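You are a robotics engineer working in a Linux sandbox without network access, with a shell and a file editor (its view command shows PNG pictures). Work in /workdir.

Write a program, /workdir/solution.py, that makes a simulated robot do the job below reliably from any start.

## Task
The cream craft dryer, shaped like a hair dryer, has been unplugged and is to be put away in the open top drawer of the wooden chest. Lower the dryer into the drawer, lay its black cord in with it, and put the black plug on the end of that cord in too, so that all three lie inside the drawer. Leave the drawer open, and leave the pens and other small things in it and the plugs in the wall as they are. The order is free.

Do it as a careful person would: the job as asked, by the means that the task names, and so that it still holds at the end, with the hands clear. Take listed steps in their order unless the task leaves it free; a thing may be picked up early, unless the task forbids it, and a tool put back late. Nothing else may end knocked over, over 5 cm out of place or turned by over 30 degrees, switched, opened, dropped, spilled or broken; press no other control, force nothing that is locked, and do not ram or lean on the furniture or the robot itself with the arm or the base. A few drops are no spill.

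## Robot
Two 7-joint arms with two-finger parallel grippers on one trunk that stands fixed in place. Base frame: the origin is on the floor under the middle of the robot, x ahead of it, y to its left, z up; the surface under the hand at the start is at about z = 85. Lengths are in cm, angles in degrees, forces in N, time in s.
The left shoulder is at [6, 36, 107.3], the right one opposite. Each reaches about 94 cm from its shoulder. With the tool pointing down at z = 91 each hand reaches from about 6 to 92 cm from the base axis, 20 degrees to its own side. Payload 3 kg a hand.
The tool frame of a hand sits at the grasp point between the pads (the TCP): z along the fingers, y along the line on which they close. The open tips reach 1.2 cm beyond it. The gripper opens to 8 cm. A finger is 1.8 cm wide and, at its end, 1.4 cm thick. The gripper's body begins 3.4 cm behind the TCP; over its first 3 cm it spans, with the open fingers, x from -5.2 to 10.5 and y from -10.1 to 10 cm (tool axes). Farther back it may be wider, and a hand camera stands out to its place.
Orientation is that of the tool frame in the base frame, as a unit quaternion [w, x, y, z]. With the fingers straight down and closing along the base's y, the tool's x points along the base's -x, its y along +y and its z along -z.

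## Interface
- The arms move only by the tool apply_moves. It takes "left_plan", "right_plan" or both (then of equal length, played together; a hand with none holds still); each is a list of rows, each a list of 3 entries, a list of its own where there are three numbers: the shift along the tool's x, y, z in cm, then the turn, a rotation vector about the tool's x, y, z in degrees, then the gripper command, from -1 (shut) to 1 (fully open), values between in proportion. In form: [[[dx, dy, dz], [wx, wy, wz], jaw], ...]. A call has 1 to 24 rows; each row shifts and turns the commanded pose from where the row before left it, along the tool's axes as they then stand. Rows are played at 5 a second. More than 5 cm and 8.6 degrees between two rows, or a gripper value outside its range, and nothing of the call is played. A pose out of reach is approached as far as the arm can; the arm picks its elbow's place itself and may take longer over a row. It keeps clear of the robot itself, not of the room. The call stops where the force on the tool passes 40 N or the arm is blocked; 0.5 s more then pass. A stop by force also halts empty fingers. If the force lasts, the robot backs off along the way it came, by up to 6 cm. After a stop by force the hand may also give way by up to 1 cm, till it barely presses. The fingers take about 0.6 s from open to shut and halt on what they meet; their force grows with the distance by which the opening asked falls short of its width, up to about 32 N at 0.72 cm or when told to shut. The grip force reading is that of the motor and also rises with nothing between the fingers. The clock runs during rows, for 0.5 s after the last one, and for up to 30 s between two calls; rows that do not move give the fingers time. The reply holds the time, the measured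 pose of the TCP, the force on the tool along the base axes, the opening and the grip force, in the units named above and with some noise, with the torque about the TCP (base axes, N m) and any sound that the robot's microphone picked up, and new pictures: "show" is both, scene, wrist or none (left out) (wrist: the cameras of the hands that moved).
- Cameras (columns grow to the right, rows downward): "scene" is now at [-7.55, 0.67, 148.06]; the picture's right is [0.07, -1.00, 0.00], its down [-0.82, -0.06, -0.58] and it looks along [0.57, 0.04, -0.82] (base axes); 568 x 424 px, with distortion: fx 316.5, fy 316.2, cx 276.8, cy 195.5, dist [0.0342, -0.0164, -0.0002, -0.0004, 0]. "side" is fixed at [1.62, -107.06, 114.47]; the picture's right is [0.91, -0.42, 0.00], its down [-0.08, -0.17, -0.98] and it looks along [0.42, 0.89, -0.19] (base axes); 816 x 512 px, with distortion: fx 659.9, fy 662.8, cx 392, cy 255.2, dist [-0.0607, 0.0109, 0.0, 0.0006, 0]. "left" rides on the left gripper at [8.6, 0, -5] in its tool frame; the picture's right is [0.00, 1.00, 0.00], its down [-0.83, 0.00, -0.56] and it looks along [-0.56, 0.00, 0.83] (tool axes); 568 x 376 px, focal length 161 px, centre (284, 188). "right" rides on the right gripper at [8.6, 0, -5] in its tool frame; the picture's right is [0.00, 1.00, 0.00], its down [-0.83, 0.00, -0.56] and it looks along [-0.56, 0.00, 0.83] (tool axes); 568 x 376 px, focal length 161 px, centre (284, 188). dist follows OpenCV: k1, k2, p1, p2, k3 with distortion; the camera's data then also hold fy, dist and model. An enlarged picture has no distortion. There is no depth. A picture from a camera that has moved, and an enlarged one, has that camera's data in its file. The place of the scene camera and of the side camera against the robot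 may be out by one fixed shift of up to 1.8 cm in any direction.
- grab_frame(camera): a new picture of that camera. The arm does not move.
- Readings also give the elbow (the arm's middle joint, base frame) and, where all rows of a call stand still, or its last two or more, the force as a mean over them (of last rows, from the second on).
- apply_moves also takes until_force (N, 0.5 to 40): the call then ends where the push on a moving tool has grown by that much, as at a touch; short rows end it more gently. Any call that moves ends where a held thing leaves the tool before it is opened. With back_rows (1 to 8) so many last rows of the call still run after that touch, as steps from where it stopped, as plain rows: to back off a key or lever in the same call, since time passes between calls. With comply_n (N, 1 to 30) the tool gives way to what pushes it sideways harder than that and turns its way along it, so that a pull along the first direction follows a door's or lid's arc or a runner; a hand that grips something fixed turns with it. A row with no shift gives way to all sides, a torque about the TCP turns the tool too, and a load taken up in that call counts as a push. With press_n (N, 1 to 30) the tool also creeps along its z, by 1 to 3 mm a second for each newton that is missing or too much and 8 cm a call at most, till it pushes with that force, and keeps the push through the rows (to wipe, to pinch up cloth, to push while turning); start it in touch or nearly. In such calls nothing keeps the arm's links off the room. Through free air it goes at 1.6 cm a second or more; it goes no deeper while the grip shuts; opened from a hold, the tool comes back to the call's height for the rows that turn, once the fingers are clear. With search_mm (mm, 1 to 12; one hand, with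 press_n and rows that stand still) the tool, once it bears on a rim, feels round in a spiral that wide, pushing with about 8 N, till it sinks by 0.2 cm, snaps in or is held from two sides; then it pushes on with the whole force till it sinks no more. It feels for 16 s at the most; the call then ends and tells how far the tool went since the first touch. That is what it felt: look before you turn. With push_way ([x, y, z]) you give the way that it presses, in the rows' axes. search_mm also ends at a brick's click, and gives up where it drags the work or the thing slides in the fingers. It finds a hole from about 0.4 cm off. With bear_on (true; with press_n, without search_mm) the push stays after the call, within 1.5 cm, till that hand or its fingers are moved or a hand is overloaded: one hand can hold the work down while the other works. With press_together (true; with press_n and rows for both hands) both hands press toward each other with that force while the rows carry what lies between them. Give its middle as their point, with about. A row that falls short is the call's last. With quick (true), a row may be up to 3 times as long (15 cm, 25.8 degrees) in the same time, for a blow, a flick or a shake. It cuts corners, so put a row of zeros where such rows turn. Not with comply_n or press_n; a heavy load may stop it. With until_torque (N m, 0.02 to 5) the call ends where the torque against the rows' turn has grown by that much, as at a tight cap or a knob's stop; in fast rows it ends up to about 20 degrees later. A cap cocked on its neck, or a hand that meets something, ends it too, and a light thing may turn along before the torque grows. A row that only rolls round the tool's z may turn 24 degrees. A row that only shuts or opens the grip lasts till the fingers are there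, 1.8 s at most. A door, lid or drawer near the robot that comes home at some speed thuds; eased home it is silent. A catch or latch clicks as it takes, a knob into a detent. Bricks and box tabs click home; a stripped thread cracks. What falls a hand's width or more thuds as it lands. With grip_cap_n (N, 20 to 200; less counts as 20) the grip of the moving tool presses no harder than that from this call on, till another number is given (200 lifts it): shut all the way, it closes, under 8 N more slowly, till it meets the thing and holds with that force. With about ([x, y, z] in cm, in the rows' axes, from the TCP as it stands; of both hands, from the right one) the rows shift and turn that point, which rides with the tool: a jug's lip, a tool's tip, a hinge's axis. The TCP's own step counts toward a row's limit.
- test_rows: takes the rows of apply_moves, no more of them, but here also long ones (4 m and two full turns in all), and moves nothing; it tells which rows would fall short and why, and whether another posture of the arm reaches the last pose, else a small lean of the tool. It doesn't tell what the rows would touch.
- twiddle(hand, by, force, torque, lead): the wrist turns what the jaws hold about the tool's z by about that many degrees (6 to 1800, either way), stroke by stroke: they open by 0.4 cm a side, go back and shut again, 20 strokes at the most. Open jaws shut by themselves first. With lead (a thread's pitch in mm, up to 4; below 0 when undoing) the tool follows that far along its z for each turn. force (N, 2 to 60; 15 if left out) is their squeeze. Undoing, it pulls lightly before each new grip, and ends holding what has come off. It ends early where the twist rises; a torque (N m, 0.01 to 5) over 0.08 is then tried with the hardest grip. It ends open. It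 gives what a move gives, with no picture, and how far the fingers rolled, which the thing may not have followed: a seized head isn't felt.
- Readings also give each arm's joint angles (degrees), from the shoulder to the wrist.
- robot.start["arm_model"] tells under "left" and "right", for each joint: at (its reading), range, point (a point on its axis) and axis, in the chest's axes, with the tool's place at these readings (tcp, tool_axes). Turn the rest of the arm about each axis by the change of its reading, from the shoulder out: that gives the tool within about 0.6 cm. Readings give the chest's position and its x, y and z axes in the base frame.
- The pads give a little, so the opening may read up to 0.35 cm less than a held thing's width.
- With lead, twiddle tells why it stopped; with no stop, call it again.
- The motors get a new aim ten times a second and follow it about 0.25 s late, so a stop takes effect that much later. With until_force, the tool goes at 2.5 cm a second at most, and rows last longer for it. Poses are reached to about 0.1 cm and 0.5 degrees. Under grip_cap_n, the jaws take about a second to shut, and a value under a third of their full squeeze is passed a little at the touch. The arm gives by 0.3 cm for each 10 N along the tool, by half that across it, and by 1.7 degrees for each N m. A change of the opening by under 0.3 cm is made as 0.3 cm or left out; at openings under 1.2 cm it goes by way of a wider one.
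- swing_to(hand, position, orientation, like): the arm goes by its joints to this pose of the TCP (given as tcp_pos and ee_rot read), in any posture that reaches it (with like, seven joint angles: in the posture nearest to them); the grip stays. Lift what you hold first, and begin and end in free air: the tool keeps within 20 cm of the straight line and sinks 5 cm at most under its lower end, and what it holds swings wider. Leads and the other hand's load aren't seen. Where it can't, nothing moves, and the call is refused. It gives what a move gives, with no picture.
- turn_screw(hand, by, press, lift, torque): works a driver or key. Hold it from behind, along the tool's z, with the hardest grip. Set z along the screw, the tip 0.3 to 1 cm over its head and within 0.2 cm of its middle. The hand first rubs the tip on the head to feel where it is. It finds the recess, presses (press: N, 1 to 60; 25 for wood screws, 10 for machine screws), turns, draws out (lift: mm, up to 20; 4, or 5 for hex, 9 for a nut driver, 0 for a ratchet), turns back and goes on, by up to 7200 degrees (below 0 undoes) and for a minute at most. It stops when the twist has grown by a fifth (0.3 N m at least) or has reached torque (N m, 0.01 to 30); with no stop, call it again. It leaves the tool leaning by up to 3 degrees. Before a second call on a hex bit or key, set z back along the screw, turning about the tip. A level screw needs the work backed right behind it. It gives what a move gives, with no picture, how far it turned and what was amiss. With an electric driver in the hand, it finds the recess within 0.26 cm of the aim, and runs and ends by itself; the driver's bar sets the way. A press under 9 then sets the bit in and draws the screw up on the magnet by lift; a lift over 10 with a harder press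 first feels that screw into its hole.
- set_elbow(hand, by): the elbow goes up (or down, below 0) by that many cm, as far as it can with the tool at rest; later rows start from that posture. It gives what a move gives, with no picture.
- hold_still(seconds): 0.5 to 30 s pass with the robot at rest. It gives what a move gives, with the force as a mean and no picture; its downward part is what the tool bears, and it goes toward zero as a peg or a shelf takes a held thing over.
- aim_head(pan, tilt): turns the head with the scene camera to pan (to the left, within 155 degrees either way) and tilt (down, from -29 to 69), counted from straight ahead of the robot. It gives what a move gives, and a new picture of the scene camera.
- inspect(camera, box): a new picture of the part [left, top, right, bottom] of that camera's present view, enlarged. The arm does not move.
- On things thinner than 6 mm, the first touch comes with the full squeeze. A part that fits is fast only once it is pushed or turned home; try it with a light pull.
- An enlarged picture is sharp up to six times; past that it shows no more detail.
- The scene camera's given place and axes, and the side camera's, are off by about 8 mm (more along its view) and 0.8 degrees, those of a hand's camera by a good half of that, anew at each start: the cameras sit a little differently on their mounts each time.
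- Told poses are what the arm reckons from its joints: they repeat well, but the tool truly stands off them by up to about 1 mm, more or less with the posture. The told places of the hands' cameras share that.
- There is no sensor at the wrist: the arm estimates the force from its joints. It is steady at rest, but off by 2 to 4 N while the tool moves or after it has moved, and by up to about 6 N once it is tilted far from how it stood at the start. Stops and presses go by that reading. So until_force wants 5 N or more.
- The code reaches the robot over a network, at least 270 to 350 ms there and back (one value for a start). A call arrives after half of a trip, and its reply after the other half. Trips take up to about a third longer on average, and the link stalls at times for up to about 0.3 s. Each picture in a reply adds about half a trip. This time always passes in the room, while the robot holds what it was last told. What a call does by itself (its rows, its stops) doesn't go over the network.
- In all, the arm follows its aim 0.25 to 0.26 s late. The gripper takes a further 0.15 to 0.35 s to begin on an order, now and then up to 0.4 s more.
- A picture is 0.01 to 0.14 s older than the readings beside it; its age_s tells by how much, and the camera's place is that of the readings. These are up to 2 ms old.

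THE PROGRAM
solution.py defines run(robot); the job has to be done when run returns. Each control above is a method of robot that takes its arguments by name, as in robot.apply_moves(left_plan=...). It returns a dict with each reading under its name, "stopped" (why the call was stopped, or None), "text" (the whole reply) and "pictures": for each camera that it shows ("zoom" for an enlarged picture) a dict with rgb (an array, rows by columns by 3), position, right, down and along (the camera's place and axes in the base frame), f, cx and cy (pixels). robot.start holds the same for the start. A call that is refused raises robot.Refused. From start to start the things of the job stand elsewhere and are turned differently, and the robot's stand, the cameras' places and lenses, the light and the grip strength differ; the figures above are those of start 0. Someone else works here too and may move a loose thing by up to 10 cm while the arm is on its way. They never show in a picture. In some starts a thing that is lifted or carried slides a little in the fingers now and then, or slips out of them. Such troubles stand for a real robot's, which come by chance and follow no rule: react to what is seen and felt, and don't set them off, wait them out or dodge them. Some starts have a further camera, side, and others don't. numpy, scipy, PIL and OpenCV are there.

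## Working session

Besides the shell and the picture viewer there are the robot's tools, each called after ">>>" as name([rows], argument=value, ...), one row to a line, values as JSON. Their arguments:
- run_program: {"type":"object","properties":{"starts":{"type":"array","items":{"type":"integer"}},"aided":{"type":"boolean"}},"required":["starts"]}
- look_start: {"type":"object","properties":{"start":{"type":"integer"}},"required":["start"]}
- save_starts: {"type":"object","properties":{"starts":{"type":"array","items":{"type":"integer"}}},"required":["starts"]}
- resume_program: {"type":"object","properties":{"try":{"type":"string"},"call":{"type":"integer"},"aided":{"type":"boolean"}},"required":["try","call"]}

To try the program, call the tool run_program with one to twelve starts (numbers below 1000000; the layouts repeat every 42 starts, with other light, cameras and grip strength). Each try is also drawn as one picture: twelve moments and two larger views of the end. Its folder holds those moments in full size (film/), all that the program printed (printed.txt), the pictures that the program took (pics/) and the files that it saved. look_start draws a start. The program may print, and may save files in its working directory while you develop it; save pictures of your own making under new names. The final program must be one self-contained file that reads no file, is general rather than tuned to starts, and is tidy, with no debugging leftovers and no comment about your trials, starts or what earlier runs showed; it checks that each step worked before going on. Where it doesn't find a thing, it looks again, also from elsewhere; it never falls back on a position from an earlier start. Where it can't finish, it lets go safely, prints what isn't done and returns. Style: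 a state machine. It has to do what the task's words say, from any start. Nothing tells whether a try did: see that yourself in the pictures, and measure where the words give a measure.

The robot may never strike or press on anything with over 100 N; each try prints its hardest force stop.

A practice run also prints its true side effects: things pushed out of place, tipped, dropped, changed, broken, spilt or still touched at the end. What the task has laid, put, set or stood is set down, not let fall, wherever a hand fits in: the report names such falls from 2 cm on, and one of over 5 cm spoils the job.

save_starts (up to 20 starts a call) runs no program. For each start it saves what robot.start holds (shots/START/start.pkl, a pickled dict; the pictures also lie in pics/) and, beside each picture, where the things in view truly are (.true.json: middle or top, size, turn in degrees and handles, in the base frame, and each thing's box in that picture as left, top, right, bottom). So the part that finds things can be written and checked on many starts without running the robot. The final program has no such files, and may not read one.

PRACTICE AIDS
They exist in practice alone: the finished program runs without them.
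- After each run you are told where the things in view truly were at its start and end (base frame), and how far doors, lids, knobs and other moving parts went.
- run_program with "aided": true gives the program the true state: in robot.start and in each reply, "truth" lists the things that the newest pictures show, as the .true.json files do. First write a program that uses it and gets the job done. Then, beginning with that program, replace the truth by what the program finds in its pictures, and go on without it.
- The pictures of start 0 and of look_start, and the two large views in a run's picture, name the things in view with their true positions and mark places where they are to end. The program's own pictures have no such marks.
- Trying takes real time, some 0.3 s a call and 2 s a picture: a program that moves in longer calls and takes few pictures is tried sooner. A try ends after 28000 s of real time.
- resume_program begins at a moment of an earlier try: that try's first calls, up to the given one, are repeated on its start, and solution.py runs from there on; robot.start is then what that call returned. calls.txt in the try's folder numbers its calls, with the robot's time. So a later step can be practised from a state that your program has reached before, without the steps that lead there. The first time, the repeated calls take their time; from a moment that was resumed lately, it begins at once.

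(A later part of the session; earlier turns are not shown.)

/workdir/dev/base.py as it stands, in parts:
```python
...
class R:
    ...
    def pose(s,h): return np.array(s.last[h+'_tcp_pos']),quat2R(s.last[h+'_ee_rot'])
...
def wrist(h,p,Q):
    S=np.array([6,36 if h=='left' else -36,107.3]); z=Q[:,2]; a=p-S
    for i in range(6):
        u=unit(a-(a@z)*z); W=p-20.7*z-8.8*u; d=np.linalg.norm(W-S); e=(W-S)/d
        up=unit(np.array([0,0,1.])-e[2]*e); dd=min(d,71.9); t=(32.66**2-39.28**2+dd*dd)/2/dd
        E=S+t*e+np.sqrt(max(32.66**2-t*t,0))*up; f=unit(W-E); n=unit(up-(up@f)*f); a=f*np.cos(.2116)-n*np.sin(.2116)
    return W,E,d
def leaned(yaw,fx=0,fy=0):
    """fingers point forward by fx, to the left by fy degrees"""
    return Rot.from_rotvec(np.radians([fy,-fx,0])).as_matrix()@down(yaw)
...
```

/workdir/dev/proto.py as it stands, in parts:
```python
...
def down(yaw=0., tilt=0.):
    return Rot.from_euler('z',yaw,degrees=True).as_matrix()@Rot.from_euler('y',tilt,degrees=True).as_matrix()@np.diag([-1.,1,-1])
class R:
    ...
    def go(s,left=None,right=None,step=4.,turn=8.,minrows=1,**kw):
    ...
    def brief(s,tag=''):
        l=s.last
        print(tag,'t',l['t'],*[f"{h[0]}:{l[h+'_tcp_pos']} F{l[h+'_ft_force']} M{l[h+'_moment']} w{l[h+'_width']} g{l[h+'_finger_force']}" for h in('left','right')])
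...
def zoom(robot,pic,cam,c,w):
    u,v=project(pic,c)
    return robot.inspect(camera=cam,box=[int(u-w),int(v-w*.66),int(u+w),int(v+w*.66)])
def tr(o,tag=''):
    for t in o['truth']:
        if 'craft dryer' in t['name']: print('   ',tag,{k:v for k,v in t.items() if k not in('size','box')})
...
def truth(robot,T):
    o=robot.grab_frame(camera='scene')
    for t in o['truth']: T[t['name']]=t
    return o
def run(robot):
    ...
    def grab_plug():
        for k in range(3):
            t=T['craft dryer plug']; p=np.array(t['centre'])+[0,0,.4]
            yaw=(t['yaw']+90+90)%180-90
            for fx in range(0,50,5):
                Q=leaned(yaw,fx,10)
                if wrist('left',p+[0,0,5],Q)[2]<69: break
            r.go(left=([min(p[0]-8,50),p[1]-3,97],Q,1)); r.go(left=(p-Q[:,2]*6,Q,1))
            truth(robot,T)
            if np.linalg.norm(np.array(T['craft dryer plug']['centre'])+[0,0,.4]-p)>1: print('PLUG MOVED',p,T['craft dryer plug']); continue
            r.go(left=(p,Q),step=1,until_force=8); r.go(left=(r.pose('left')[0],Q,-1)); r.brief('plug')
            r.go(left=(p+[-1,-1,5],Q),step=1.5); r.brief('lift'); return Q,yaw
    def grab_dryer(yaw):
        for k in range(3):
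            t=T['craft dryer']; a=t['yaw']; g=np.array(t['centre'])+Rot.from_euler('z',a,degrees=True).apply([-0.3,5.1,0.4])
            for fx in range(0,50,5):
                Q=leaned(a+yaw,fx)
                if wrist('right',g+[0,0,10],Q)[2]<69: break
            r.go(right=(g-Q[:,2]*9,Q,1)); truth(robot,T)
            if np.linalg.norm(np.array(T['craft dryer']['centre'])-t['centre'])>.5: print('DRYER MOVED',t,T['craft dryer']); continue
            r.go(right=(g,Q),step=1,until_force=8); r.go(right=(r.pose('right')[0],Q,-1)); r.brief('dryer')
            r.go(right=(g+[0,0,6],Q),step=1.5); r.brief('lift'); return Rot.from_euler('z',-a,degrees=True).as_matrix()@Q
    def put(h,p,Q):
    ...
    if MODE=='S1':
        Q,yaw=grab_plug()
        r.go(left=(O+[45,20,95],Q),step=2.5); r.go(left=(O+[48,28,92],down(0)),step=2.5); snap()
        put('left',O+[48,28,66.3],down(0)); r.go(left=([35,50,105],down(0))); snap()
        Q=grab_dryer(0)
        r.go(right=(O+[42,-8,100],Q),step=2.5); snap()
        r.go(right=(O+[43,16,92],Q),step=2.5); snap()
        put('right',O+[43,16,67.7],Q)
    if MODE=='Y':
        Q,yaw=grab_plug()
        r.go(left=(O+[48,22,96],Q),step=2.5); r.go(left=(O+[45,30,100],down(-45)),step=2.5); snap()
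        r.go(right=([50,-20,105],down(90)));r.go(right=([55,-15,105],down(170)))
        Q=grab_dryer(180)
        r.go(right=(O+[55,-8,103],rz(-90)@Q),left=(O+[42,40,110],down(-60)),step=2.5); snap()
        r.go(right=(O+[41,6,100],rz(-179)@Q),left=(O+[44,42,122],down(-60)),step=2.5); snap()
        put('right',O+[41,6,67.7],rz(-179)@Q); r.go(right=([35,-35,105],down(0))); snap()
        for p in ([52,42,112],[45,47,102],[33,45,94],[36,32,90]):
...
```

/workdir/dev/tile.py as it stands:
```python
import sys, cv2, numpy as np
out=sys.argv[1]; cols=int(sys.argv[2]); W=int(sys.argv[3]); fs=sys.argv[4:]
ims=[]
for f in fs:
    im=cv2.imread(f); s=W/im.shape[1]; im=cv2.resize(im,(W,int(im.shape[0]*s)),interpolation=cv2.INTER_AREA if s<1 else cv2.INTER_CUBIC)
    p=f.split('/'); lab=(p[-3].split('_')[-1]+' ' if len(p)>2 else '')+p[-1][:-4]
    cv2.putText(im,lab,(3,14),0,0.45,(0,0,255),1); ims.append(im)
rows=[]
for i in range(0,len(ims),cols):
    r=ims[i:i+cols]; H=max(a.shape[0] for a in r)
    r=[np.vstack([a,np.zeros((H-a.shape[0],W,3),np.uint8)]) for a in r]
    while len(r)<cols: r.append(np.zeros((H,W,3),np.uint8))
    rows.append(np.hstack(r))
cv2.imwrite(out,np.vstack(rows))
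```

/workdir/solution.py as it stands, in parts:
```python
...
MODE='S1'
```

View /workdir/dev/t.png

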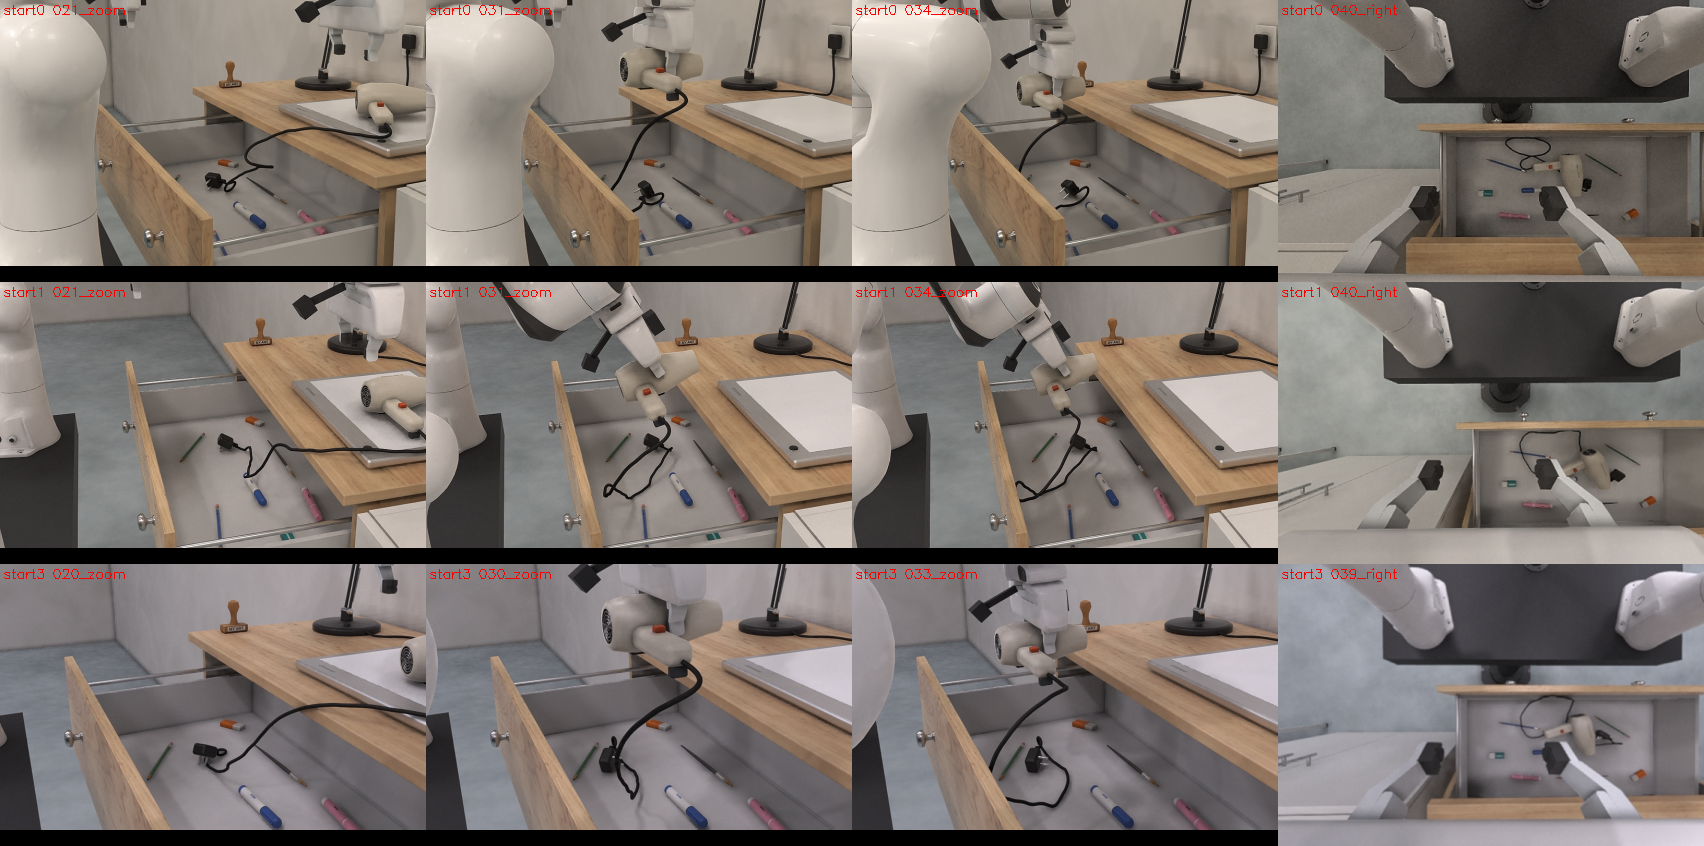

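```bash
cd /workdir; python3 - <<'E'
s=open('dev/proto.py').read()
s=s.replace("    if MODE=='Y':","""    if MODE=='hang':
        Q,yaw=grab_plug()
        r.go(left=(O+[48,22,96],Q),step=2.5)
        Qd=grab_dryer(0)
        def pic():
            r.last=robot.hold_still(seconds=2); r.brief(); truth(robot,T); zoom(robot,side,'side',O+[45,10,95],300); tr(dict(truth=[T['craft dryer cord']]))
        r.go(right=(O+[45,-15,105],Qd),left=(O+[42,30,105],down(0)),step=2.5); pic()
        r.go(left=(O+[42,38,105],down(0)),step=2.5); pic()
        r.go(left=(O+[42,44,105],down(0)),step=1,until_force=5); pic()
        r.go(right=(O+[45,-5,105],Qd),left=(O+[42,25,105],down(0)),step=2.5); pic()
        r.go(right=(O+[45,-5,150],down(0,-40)),left=(O+[42,25,110],down(0)),step=2.5); r.go(left=(O+[42,18,95],down(0)),step=2.5)
        r.go(left=(O+[42,18,95],down(0),1),minrows=4); r.go(left=(O+[42,40,105],down(0),1));  robot.aim_head(pan=0,tilt=35); robot.hold_still(seconds=4); pic(); robot.grab_frame(camera='side')
        return
    if MODE=='Y':""")
open('dev/proto.py','w').write(s)
E
(cat dev/proto.py; echo "MODE='hang'") > solution.py
```

```text
(no output)
```

>>> run_program(starts=[3,8], aided=true)

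```text
start 3: the program ran to its end; ended at 68 s after 38 calls; force stops 0; side effects: craft dryer was let fall 3 cm into its place; picture: runs/008_start3/film.png
truly, at the start (base frame, cm): craft dryer middle [77.5, -10.1, 90.9], turned 0.0 degrees; top craft chest drawer inside top [49.2, 15.0, 63.6], turned -90.0 degrees; craft dryer cord middle [58.2, 4.8, 84.9]; craft dryer plug middle [58.6, 25.4, 87.0], turned 161.0 degrees; light box power button middle [63.8, -19.5, 87.2], slid to -0.0 (shut 0.0, open 0.2); dryer switch middle [73.8, -12.8, 91.5], slid to 0.0 (shut 0.0, open 1.4); rubber stamp middle [65.0, 55.0, 88.9], turned 0.0 degrees; light box middle [77.8, -3.0, 86.1], turned -90.0 degrees; desk lamp middle [80.9, 45.0, 107.8], turned -90.0 degrees; desk lamp switch middle [88.1, 40.3, 87.2], slid to -0.0 (shut 0.0, open 0.2); eraser middle [51.9, -12.1, 64.1], turned -91.0 degrees; highlighter middle [61.1, -0.3, 64.4], turned -95.0 degrees; light box cord middle [100.0, -14.0, 87.8]; light box plug middle [103.8, -19.0, 100.0], turned -90.0 degrees; eraser middle [60.8, 47.0, 64.1], turned -61.0 degrees; pencil middle [40.5, 36.2, 63.9], turned -121.0 degrees
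truly, at the end (base frame, cm): craft dryer middle [77.5, -9.8, 90.9], turned 1.0 degrees; top craft chest drawer inside top [49.2, 15.0, 63.6], turned -90.0 degrees; craft dryer cord middle [57.8, 4.6, 84.5]; craft dryer plug middle [58.5, 25.2, 87.0], turned 169.0 degrees; rubber stamp middle [65.0, 55.0, 88.9], turned 0.0 degrees; pencil middle [40.5, 36.2, 63.9], turned -121.0 degrees; desk lamp middle [80.9, 45.0, 107.8], turned -90.0 degrees
truly, parts that move: light box power button slides from 0 (shut) to 2 (open) mm: -0 at the start, -0 to -0 on the way, -0 at the end; dryer switch slides from 0 (shut) to 14 (open) mm: 0 at the start, 0 to 0 on the way, 0 at the end; desk lamp switch slides from 0 (shut) to 2 (open) mm: -0 at the start, -0 to -0 on the way, -0 at the end; top craft chest drawer slides from 0 (shut) to 393 (open) mm: 300 at the start, 300 to 300 on the way, 300 at the end
, 87.43] F[0.8, 0.8, -2.3] M[-0.12, 0.24, 0.1] w3.62 g35.1 r:[60.67, -15.0, 104.02] F[-0.8, -1.1, -2.5] M[0.1, -0.08, 0.02] w7.99 g0.1
lift t 10.6 l:[57.58, 24.43, 92.36] F[1.3, 3.2, -1.1] M[-0.27, -0.07, -0.04] w3.64 g0.0 r:[60.68, -14.99, 104.01] F[-0.2, -1.7, 0.3] M[0.16, -0.02, 0.04] w7.99 g0.1
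STOPPED stopped in row 1 (left hand): the held thing left the tool; the commanded pose is now the measured one
dryer t 20.1 l:[57.06, 24.56, 92.6] F[-0.4, 1.2, -2.3] M[0.04, -0.09, -0.12] w0.0 g26.9 r:[77.17, -4.98, 91.38] F[-1.0, -1.3, 0.8] M[0.17, -0.07, 0.08] w7.18 g34.6
STOPPED stopped in row 4 (right hand): the held thing left the tool; the commanded pose is now the measured one
lift t 21.7 l:[57.06, 24.56, 92.6] F[-0.1, 1.3, -2.5] M[0.01, -0.06, -0.11] w0.0 g27.0 r:[77.26, -4.96, 97.25] F[1.3, -0.9, -0.8] M[0.11, 0.23, 0.06] w6.19 g0.0
 t 28.1 l:[42.0, 34.91, 104.97] F[0.0, 1.1, -3.0] M[-0.01, -0.15, -0.03] w0.0 g27.7 r:[44.94, -10.0, 105.0] F[0.9, 0.0, 0.1] M[0.11, 0.19, 0.18] w0.0 g26.1
     {'name': 'craft dryer cord', 'centre': [57.8, 4.6, 84.5], 'corners': [[58.9, 32.6, 86.5], [52.5, 29.5, 83.0], [70.3, -23.2, 87.5], [74.5, -22.0, 87.8]], 'top_z': 89.2}
 t 33.4 l:[41.94, 43.09, 105.04] F[0.4, -0.4, -3.1] M[0.05, 0.13, -0.13] w0.0 g26.7 r:[44.95, -10.0, 105.0] F[0.4, -0.5, 0.0] M[0.14, 0.13, 0.15] w0.0 g26.6
     {'name': 'craft dryer cord', 'centre': [57.8, 4.6, 84.5], 'corners': [[58.9, 32.6, 86.5], [52.5, 29.5, 83.0], [70.3, -23.2, 87.5], [74.5, -22.0, 87.8]], 'top_z': 89.2}
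 t 40.2 l:[42.02, 48.94, 104.92] F[0.5, 0.5, -3.5] M[-0.05, -0.14, 0.01] w0.0 g27.2 r:[44.95, -10.0, 105.0] F[0.7, -0.2, -0.2] M[0.08, 0.15, 0.14] w0.0 g26.2
     {'name': 'craft dryer cord', 'centre': [57.8, 4.6, 84.5], 'corners': [[58.9, 32.6, 86.5], [52.5, 29.5, 83.0], [70.3, -23.2, 87.5], [74.5, -22.0, 87.8]], 'top_z': 89.2}
 t 46.3 l:[41.95, 29.99, 105.03] F[0.1, 0.4, -1.6] M[-0.09, 0.0, 0.13] w0.0 g27.0 r:[44.96, -0.04, 105.0] F[0.1, -2.2, -2.1] M[0.18, -0.09, 0.09] w0.0 g26.3
     {'name': 'craft dryer cord', 'centre': [57.8, 4.6, 84.5], 'corners': [[58.9, 32.6, 86.5], [52.5, 29.5, 83.0], [70.3, -23.2, 87.5], [74.5, -22.0, 87.8]], 'top_z': 89.2}
 t 67.0 l:[41.98, 44.96, 105.05] F[0.9, 0.1, -2.5] M[-0.06, -0.06, -0.14] w7.99 g0.1 r:[45.04, 0.01, 150.01] F[-1.1, -1.8, 1.9] M[0.23, 0.23, 0.03] w0.0 g25.7
     {'name': 'craft dryer cord', 'centre': [57.8, 4.6, 84.5], 'corners': [[58.9, 32.6, 86.5], [52.5, 29.5, 83.0], [70.3, -23.2, 87.5], [74.5, -22.0, 87.8]], 'top_z': 89.2}

start 8: the program crashed; ended at 33 s after 16 calls; force stops 0; side effects: dryer is still touched; dryer plug is still touched; picture: runs/008_start8/film.png
truly, at the start (base frame, cm): craft dryer middle [77.5, -10.1, 90.9], turned 0.0 degrees; top craft chest drawer inside top [49.2, 15.0, 63.6], turned -90.0 degrees; craft dryer cord middle [66.4, 6.9, 87.0]; craft dryer plug middle [74.5, 26.5, 86.9], turned 138.0 degrees; light box power button middle [63.8, -19.5, 87.2], slid to -0.0 (shut 0.0, open 0.2); dryer switch middle [73.8, -12.8, 91.5], slid to 0.0 (shut 0.0, open 1.4); light box middle [77.8, -3.0, 86.1], turned -90.0 degrees; eraser middle [51.9, -12.1, 64.1], turned -91.0 degrees; rubber stamp middle [65.0, 55.0, 88.9], turned 0.0 degrees; highlighter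 middle [61.1, -0.3, 64.4], turned -95.0 degrees
truly, at the end (base frame, cm): craft dryer middle [45.2, -15.4, 104.6], turned 0.0 degrees; top craft chest drawer inside top [49.2, 15.0, 63.6], turned -90.0 degrees; craft dryer cord middle [39.2, 5.9, 99.5]; craft dryer plug middle [41.9, 34.9, 104.6], turned 91.0 degrees; dryer switch middle [41.5, -18.0, 105.3], slid to -0.0 (shut 0.0, open 1.4); light box power button middle [63.8, -19.5, 87.2], slid to -0.0 (shut 0.0, open 0.2); rubber stamp middle [65.0, 55.0, 88.9], turned 0.0 degrees; light box middle [77.8, -3.0, 86.1], turned -90.0 degrees; pencil middle [40.5, 36.2, 63.9], turned -121.0 degrees; eraser middle [51.9, -12.1, 64.1], turned -91.0 degrees; top craft chest drawer middle [42.5, 15.0, 68.1], slid to 30.0 (shut 0.0, open 39.3); pencil middle [39.4, -2.8, 63.9], turned -99.0 degrees; highlighter middle [61.1, -0.3, 64.4], turned -95.0 degrees
truly, parts that move: light box power button slides from 0 (shut) to 2 (open) mm: -0 at the start, -0 to -0 on the way, -0 at the end; dryer switch slides from 0 (shut) to 14 (open) mm: 0 at the start, 0 to 0 on the way, -0 at the end; top craft chest drawer slides from 0 (shut) to 393 (open) mm: 300 at the start, 300 to 300 on the way, 300 at the end; desk lamp switch slides from 0 (shut) to 2 (open) mm: -0 at the start, -0 to -0 on the way, -0 at the end
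plug t 9.7 l:[74.59, 26.5, 87.35] F[-1.0, -0.1, 1.3] M[0.02, -0.08, -0.1] w3.62 g41.2 r:[54.55, -17.8, 104.45] F[-0.1, 0.3, -0.2] M[-0.13, 0.0, -0.04] w8.0 g0.1
lift t 11.5 l:[73.46, 25.54, 92.35] F[0.0, 0.5, 1.2] M[0.03, 0.01, -0.15] w3.62 g41.1 r:[54.53, -17.8, 104.45] F[-0.2, 0.4, 0.1] M[-0.09, -0.01, -0.02] w8.0 g0.0
dryer t 23.4 l:[48.01, 26.88, 95.75] F[-0.5, 0.2, 0.1] M[-0.17, 0.17, 0.01] w3.6 g40.0 r:[77.34, -4.95, 91.29] F[-2.8, -1.0, 2.8] M[0.2, -0.17, 0.08] w7.17 g40.7
lift t 25.2 l:[48.03, 26.88, 95.74] F[-0.4, 0.0, -0.1] M[-0.19, 0.16, 0.02] w3.6 g40.5 r:[77.2, -4.98, 97.22] F[-0.9, -0.1, -3.6] M[0.21, -0.09, 0.11] w7.17 g40.0
 t 31.9 l:[41.94, 34.92, 104.97] F[0.0, -1.0, -0.7] M[-0.05, 0.02, -0.02] w3.6 g41.3 r:[45.06, -10.21, 104.95] F[-1.3, -0.3, -2.9] M[0.3, -0.07, 0.05] w7.17 g40.7
Traceback (most recent call last):
  File "solution.py", line 106, in run
    r.go(right=(O+[45,-15,105],Qd),left=(O+[42,30,105],down(0)),step=2.5); pic()
                                                                           ~~~^^
  File "solution.py", line 105, in pic
    r.last=robot.hold_still(seconds=2); r.brief(); truth(robot,T); zoom(robot,side,'side',O+[45,10,95],300); tr(dict(truth=[T['craft dryer cord']]))
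                                                                   ~~~~^^^^^^^^^^^^^^^^^^^^^^^^^^^^^^^^^^^^
  File "solution.py", line 42, in zoom
    return robot.inspect(camera=cam,box=[int(u-w),int(v-w*.66),int(u+w),int(v+w*.66)])
           ~~~~~~~~~~~~~^^^^^^^^^^^^^^^^^^^^^^^^^^^^^^^^^^^^^^^^^^^^^^^^^^^^^^^^^^^^^^
Refused: -22 is not a number from 0 to 512
```

```bash
cd /workdir; python3 - <<'E'
b0=open('dev/base.py').read()
b=b0.replace("""    return robot.inspect(camera=cam,box=[int(u-w),int(v-w*.66),int(u+w),int(v+w*.66)])""","""    H,W=pic['rgb'].shape[:2]
    return robot.inspect(camera=cam,box=[max(0,int(u-w)),max(0,int(v-w*.66)),min(W,int(u+w)),min(H,int(v+w*.66))])""")
open('dev/base.py','w').write(b)
s=open('dev/proto.py').read().replace(b0,b)
s=s.replace("r.brief('lift'); return Q,yaw","r.brief('lift')\n            if r.last['left_width']>2 and r.last['left_finger_force']>10: return Q,yaw\n            r.go(left=(p+[-1,-1,7],Q,1)); truth(robot,T)")
s=s.replace("r.brief('lift'); return Rot.from_euler('z',-a,degrees=True).as_matrix()@Q","r.brief('lift')\n            if r.last['right_width']>6 and r.last['right_finger_force']>10: return Rot.from_euler('z',-a,degrees=True).as_matrix()@Q\n            r.go(right=(g+[0,0,9],Q,1)); truth(robot,T)")
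s=s.replace("r.brief(); truth(robot,T)","truth(robot,T)").replace("; tr(dict(truth=[T['craft dryer cord']]))","").replace("r.brief('lift')","pass").replace("r.brief('plug')","pass").replace("r.brief('dryer')","pass")
s=s.replace("r.go(left=(O+[42,44,105],down(0)),step=1,until_force=5); pic()","r.go(left=(O+[42,44,105],down(0)),step=1,until_force=5); r.brief(); pic()")
open('dev/proto.py','w').write(s)
E
(cat dev/proto.py; echo "MODE='hang'") > solution.py
```

```text
(no output)
```

>>> run_program(starts=[3,8], aided=true)

```text
start 3: the program ran to its end; ended at 70 s after 38 calls; force stops 0; side effects: dryer is still touched; dryer plug does not stay where it was left; picture: runs/009_start3/film.png
truly, at the start (base frame, cm): craft dryer middle [77.5, -10.1, 90.9], turned 0.0 degrees; top craft chest drawer inside top [49.2, 15.0, 63.6], turned -90.0 degrees; craft dryer cord middle [58.2, 4.8, 84.9]; craft dryer plug middle [58.6, 25.4, 87.0], turned 161.0 degrees; light box power button middle [63.8, -19.5, 87.2], slid to -0.0 (shut 0.0, open 0.2); dryer switch middle [73.8, -12.8, 91.5], slid to 0.0 (shut 0.0, open 1.4); rubber stamp middle [65.0, 55.0, 88.9], turned 0.0 degrees; light box middle [77.8, -3.0, 86.1], turned -90.0 degrees; desk lamp middle [80.9, 45.0, 107.8], turned -90.0 degrees; desk lamp switch middle [88.1, 40.3, 87.2], slid to -0.0 (shut 0.0, open 0.2); eraser middle [51.9, -12.1, 64.1], turned -91.0 degrees; highlighter middle [61.1, -0.3, 64.4], turned -95.0 degrees; light box cord middle [100.0, -14.0, 87.8]; light box plug middle [103.8, -19.0, 100.0], turned -90.0 degrees; eraser middle [60.8, 47.0, 64.1], turned -61.0 degrees; pencil middle [40.5, 36.2, 63.9], turned -121.0 degrees
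truly, at the end (base frame, cm): craft dryer middle [45.3, -5.1, 149.4], turned 0.0 degrees; top craft chest drawer inside top [49.2, 15.0, 63.6], turned -90.0 degrees; craft dryer cord middle [44.9, -16.8, 106.1]; craft dryer plug middle [44.5, -18.4, 66.8], turned -21.0 degrees; dryer switch middle [42.1, -7.8, 147.3], slid to -0.0 (shut 0.0, open 1.4); rubber stamp middle [65.0, 55.0, 88.9], turned 0.0 degrees; pencil middle [40.5, 36.2, 63.9], turned -121.0 degrees; desk lamp middle [80.9, 45.0, 107.8], turned -90.0 degrees
truly, parts that move: light box power button slides from 0 (shut) to 2 (open) mm: -0 at the start, -0 to -0 on the way, -0 at the end; dryer switch slides from 0 (shut) to 14 (open) mm: 0 at the start, 0 to 0 on the way, -0 at the end; desk lamp switch slides from 0 (shut) to 2 (open) mm: -0 at the start, -0 to -0 on the way, -0 at the end; top craft chest drawer slides from 0 (shut) to 393 (open) mm: 300 at the start, 300 to 300 on the way, 300 at the end
STOPPED stopped in row 7 (left hand): the force on the tool changed by as much as was asked; the commanded pose now lies on the row's line, as far along as the tool got
 t 38.2 l:[41.87, 48.33, 104.9] F[1.1, -3.0, -2.1] M[-0.27, 0.21, -0.27] w3.58 g34.7 r:[45.03, -9.78, 105.07] F[0.7, 1.7, -5.4] M[0.35, 0.0, -0.01] w7.18 g35.1

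start 8: the program ran to its end; ended at 73 s after 38 calls; force stops 0; side effects: dryer is still touched; dryer plug was dropped, not set down; dryer plug does not stay where it was left; craft dryer plug was let fall 26 cm into its place; picture: runs/009_start8/film.png
truly, at the start (base frame, cm): craft dryer middle [77.5, -10.1, 90.9], turned 0.0 degrees; top craft chest drawer inside top [49.2, 15.0, 63.6], turned -90.0 degrees; craft dryer cord middle [66.4, 6.9, 87.0]; craft dryer plug middle [74.5, 26.5, 86.9], turned 138.0 degrees; light box power button middle [63.8, -19.5, 87.2], slid to -0.0 (shut 0.0, open 0.2); dryer switch middle [73.8, -12.8, 91.5], slid to 0.0 (shut 0.0, open 1.4); light box middle [77.8, -3.0, 86.1], turned -90.0 degrees; eraser middle [51.9, -12.1, 64.1], turned -91.0 degrees; rubber stamp middle [65.0, 55.0, 88.9], turned 0.0 degrees; highlighter middle [61.1, -0.3, 64.4], turned -95.0 degrees
truly, at the end (base frame, cm): craft dryer middle [45.4, -5.0, 149.8], turned 0.0 degrees; top craft chest drawer inside top [49.2, 15.0, 63.6], turned -90.0 degrees; craft dryer cord middle [43.3, -14.4, 106.8]; craft dryer plug middle [42.2, -13.3, 68.2], turned -26.0 degrees; dryer switch middle [42.0, -7.7, 148.2], slid to 0.0 (shut 0.0, open 1.4); rubber stamp middle [65.0, 55.0, 88.9], turned 0.0 degrees; pencil middle [40.5, 36.2, 63.9], turned -121.0 degrees; desk lamp middle [80.9, 45.0, 107.8], turned -90.0 degrees
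truly, parts that move: light box power button slides from 0 (shut) to 2 (open) mm: -0 at the start, -0 to -0 on the way, -0 at the end; dryer switch slides from 0 (shut) to 14 (open) mm: 0 at the start, 0 to 0 on the way, 0 at the end; top craft chest drawer slides from 0 (shut) to 393 (open) mm: 300 at the start, 300 to 300 on the way, 300 at the end; desk lamp switch slides from 0 (shut) to 2 (open) mm: -0 at the start, -0 to -0 on the way, -0 at the end
 t 40.9 l:[42.01, 48.94, 105.03] F[-0.9, -3.8, 0.0] M[-0.22, -0.01, -0.28] w3.6 g41.1 r:[44.98, -9.83, 105.02] F[-0.1, 4.8, -2.6] M[0.43, -0.04, -0.15] w7.17 g41.3
```

```bash
cd /workdir; python3 dev/tile.py dev/t.png 5 340 $(for s in 3 8; do ls runs/009_start$s/pics/*zoom.png | head -4;  ls runs/009_start$s/pics/*side.png | tail -1;  ls runs/009_start$s/pics/*scene.png | tail -7 | head -4; ls runs/009_start$s/pics/*scene.png | tail -1; done)
```

```text
(no output)
```

View /workdir/dev/t.png

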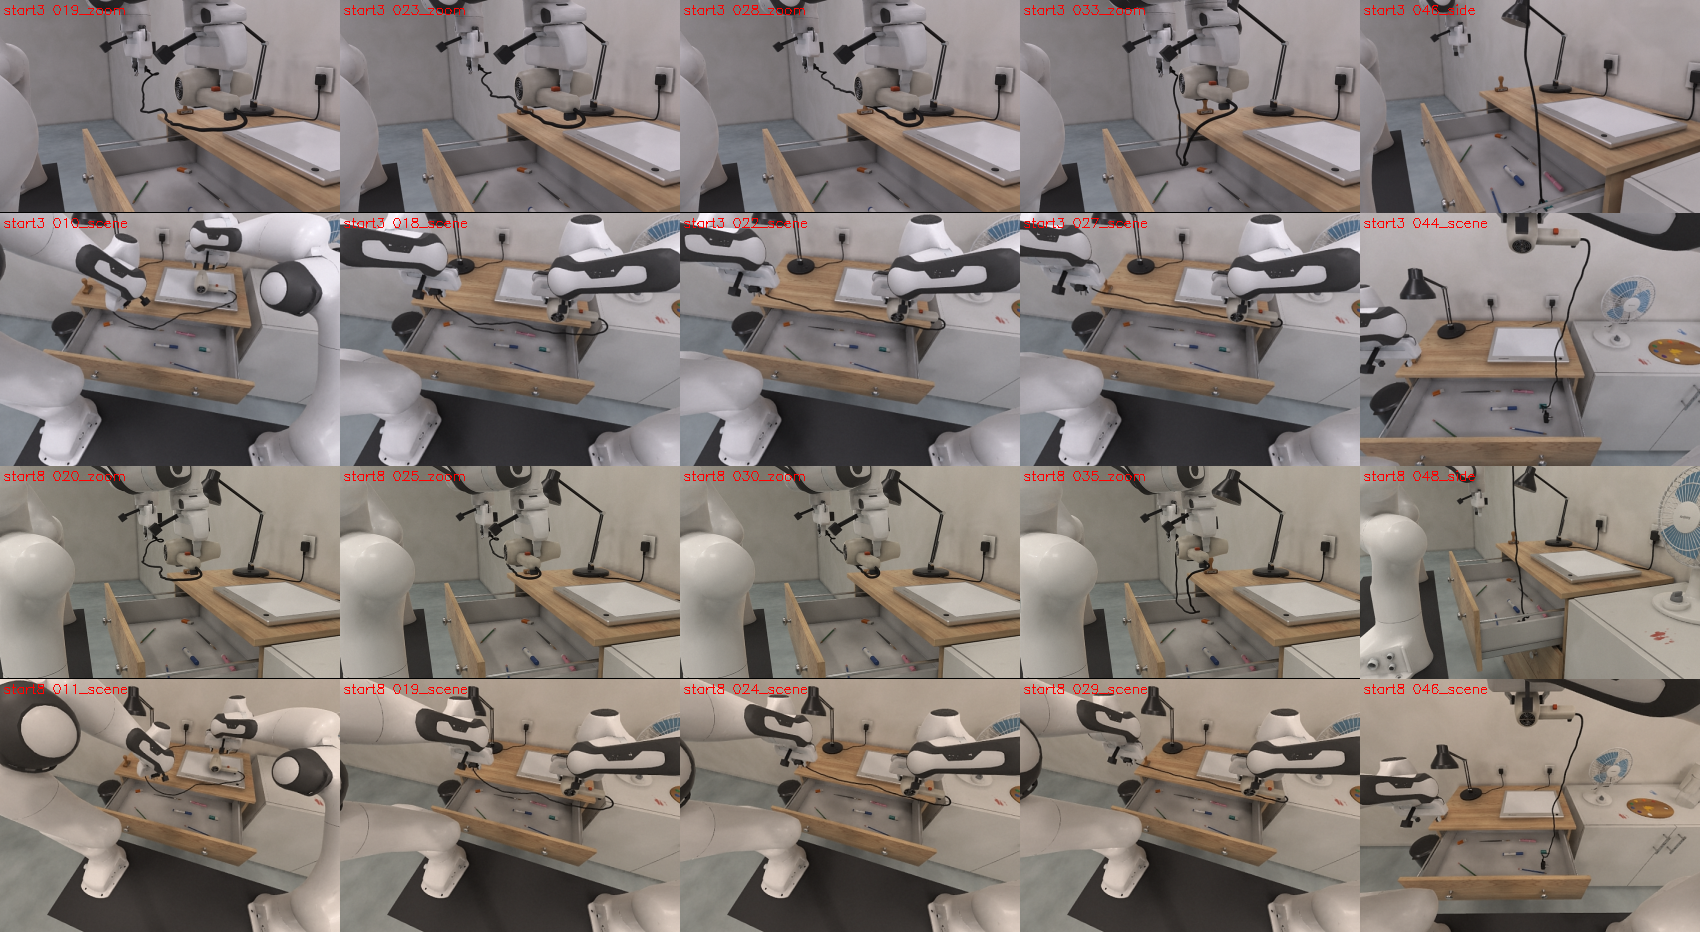

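```bash
cd /workdir; cat > dev/proto2.py <<'E'
rz=lambda a: Rot.from_euler('z',a,degrees=True).as_matrix()
def run(robot):
    r=R(robot); side=robot.start['pictures']['side']; log=open('log.txt','w')
    T={t['name']:t for t in robot.start['truth']}
    O=np.array(T['top craft chest drawer inside']['top'])-[49.2,10,63.6]
    def snap(): zoom(robot,side,'side',O+[45,10,80],220)
    def held(h,w): return r.last[h+'_width']>w and r.last[h+'_finger_force']>10
    def grab_plug():
        for k in range(5):
            t=T['craft dryer plug']; p=np.array(t['centre'])+[0,0,.4]
            rel=t['yaw']-90   # direction of the strain relief
            yaw=(t['yaw']+90+100)%180-100
            for fx in range(0,50,3):
                Q=leaned(yaw,fx,10)
                if wrist('left',p+[0,0,3],Q)[2]<70.5: break
            if k==0: r.go(left=([min(p[0]-8,50),p[1]-3,97],Q,1))
            r.go(left=(p-Q[:,2]*6,Q,1)); truth(robot,T)
            if np.linalg.norm(np.array(T['craft dryer plug']['centre'])+[0,0,.4]-p)>1: print('PLUG MOVED',p,T['craft dryer plug'],file=log); continue
            r.go(left=(p,Q),step=1,until_force=8); r.go(left=(r.pose('left')[0],Q,-1))
            r.go(left=(p+[-2,-1,5],Q),step=1.5); r.go(left=(p+[-4,-2,5],Q),step=1.5)
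            if held('left',2): return yaw,abs((rel-yaw-180+180)%360-180)<90,Rot.from_matrix(down(yaw).T@Q)
            print('PLUG LOST',r.last['t'],file=log); r.go(left=(p+[-2,-1,7],Q,1)); truth(robot,T)
    def grab_dryer():
        for k in range(5):
            t=T['craft dryer']; a=t['yaw']; g=np.array(t['centre'])+rz(a)@[-0.3,5.1,0.4]
            for fx in range(0,50,2):
                Q=leaned(a,fx)
                if wrist('right',g+[0,0,2],Q)[2]<70.5: break
            r.go(right=(g-Q[:,2]*8-[2*(fx>0),0,0],Q,1)); truth(robot,T)
            if np.linalg.norm(np.array(T['craft dryer']['centre'])-t['centre'])>.5: print('DRYER MOVED',t,T['craft dryer'],file=log); continue
            r.go(right=(g-Q[:,2]*4,Q,1))
            r.go(right=(g,Q),step=1,until_force=8); r.go(right=(r.pose('right')[0],Q,-1))
            r.go(right=(g+[-1,0,4],Q),step=1.5); r.go(right=(g+[-5,0,5],Q),step=1.5)
            if held('right',6): return fx
            print('DRYER LOST',r.last['t'],file=log); r.go(right=(g+[-3,0,9],Q,1)); truth(robot,T)
    def put(h,p,Q,jaw=1):
        r.go(**{h:(p+[0,0,3],Q)},step=2); r.go(**{h:(p-[0,0,.8],Q)},step=.5,until_force=6)
        q=r.pose(h)[0]; print('put',h,q-O,r.last[h+'_width'],file=log); r.go(**{h:(q,Q,jaw)}); r.go(**{h:(q+[0,0,30],Q)})
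    r.go(right=([45,-35,108],down()))
    yaw,camside,_=grab_plug()
    fy=PLUGYAW if camside else PLUGYAW-180
    print('plug yaw',yaw,'->',fy,file=log)
    r.go(left=(O+[50,20,94],down(yaw)),step=2.5); r.go(left=(O+[42,25,94],down(fy)),step=2.5)
    r.go(left=(O+[*PLUG,80],down(fy)),step=2.5)
    put('left',O+[*PLUG,66.0],down(fy),.5); r.go(left=([35,45,105],down(0),1)); snap(); truth(robot,T)
    fx=grab_dryer(); rest=max(0,fx-14); print('lean',fx,file=log)
    for p,a in PATH:
        r.go(right=(O+p,leaned(a,rest)),step=2.5)
        if not held('right',6): print('LOST IN CARRY',r.last['t'],r.last['right_tcp_pos'],file=log)
    snap()
    put('right',O+[*DRYER,67.7],leaned(PATH[-1][1],rest))
    r.go(right=([35,-30,105],down(0)),left=(O+[38,10,105],down(0,34),-1)); snap()
    o=r.go(left=(O+[38,10,105],down(0,34),1),show='both')
    seen={}
    for c in ([45,-12],[45,10],[45,32],[58,5]):
        for cam in ('left','scene'):
            z=zoom(robot,o['pictures'][cam],cam,O+[*c,64],70)
            for t in z['truth']:
                if 'centre' in t and t['centre'][2]<76: seen[t['name']+str(int(t['centre'][1]-O[1]>15) if t['name'] in('pencil','eraser') else '')]=t
    robot.inspect(camera='left',box=[134,110,434,310])
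    home={'pencil0':(39.4,-7.8,-99),'pencil1':(40.5,31.2,-121),'eraser0':(51.9,-17.1,-91),'eraser1':(60.8,42,-61),'marker pen':(50.4,4.4,-88),'art brush':(61.3,18.5,-89),'highlighter':(61.1,-5.3,-95)}
    s=''
    for n,t in seen.items():
        c=np.array(t['centre'])-O
        if n in home:
            d=np.hypot(*(c[:2]-home[n][:2])); a=(t['yaw']-home[n][2]+90)%180-90
            if d>.25 or abs(a)>1: s+=f' MOVED {n} {d:.1f} {a:.0f};'
        elif 'cord' in n: s+=f" cordtop {t['top_z']};"
        elif 'craft dryer' in n: s+=f" {n[-5:]} {c.round(1)} y{t['yaw']} t{t['tilt']};"
    print(s,'unseen',[n for n in home if n not in seen],file=log); log.close()
E
cat > dev/sum.sh <<'E'
#!/bin/bash
# summary of a run number
cd /workdir; for d in runs/$1_start*; do echo "== $d"; cat $d/log.txt; grep -h STOPPED $d/printed.txt | grep -v "changed by as much" | cut -c1-100; done
python3 dev/tile.py dev/t.png 4 426 $(for d in runs/$1_start*; do ls $d/pics/*zoom.png | head -3; ls $d/pics/*zoom.png | tail -1; done)
E
chmod +x dev/sum.sh
(cat dev/base.py dev/proto2.py; echo "PLUGYAW=60; PLUG=(41,37); DRYER=(44,16); PATH=[([50,-10,97],0),([39,-9,96],0),([41,-7,88],0),([44,4,78],0),([44,16,73],0)]") > solution.py
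```

```text
(no output)
```

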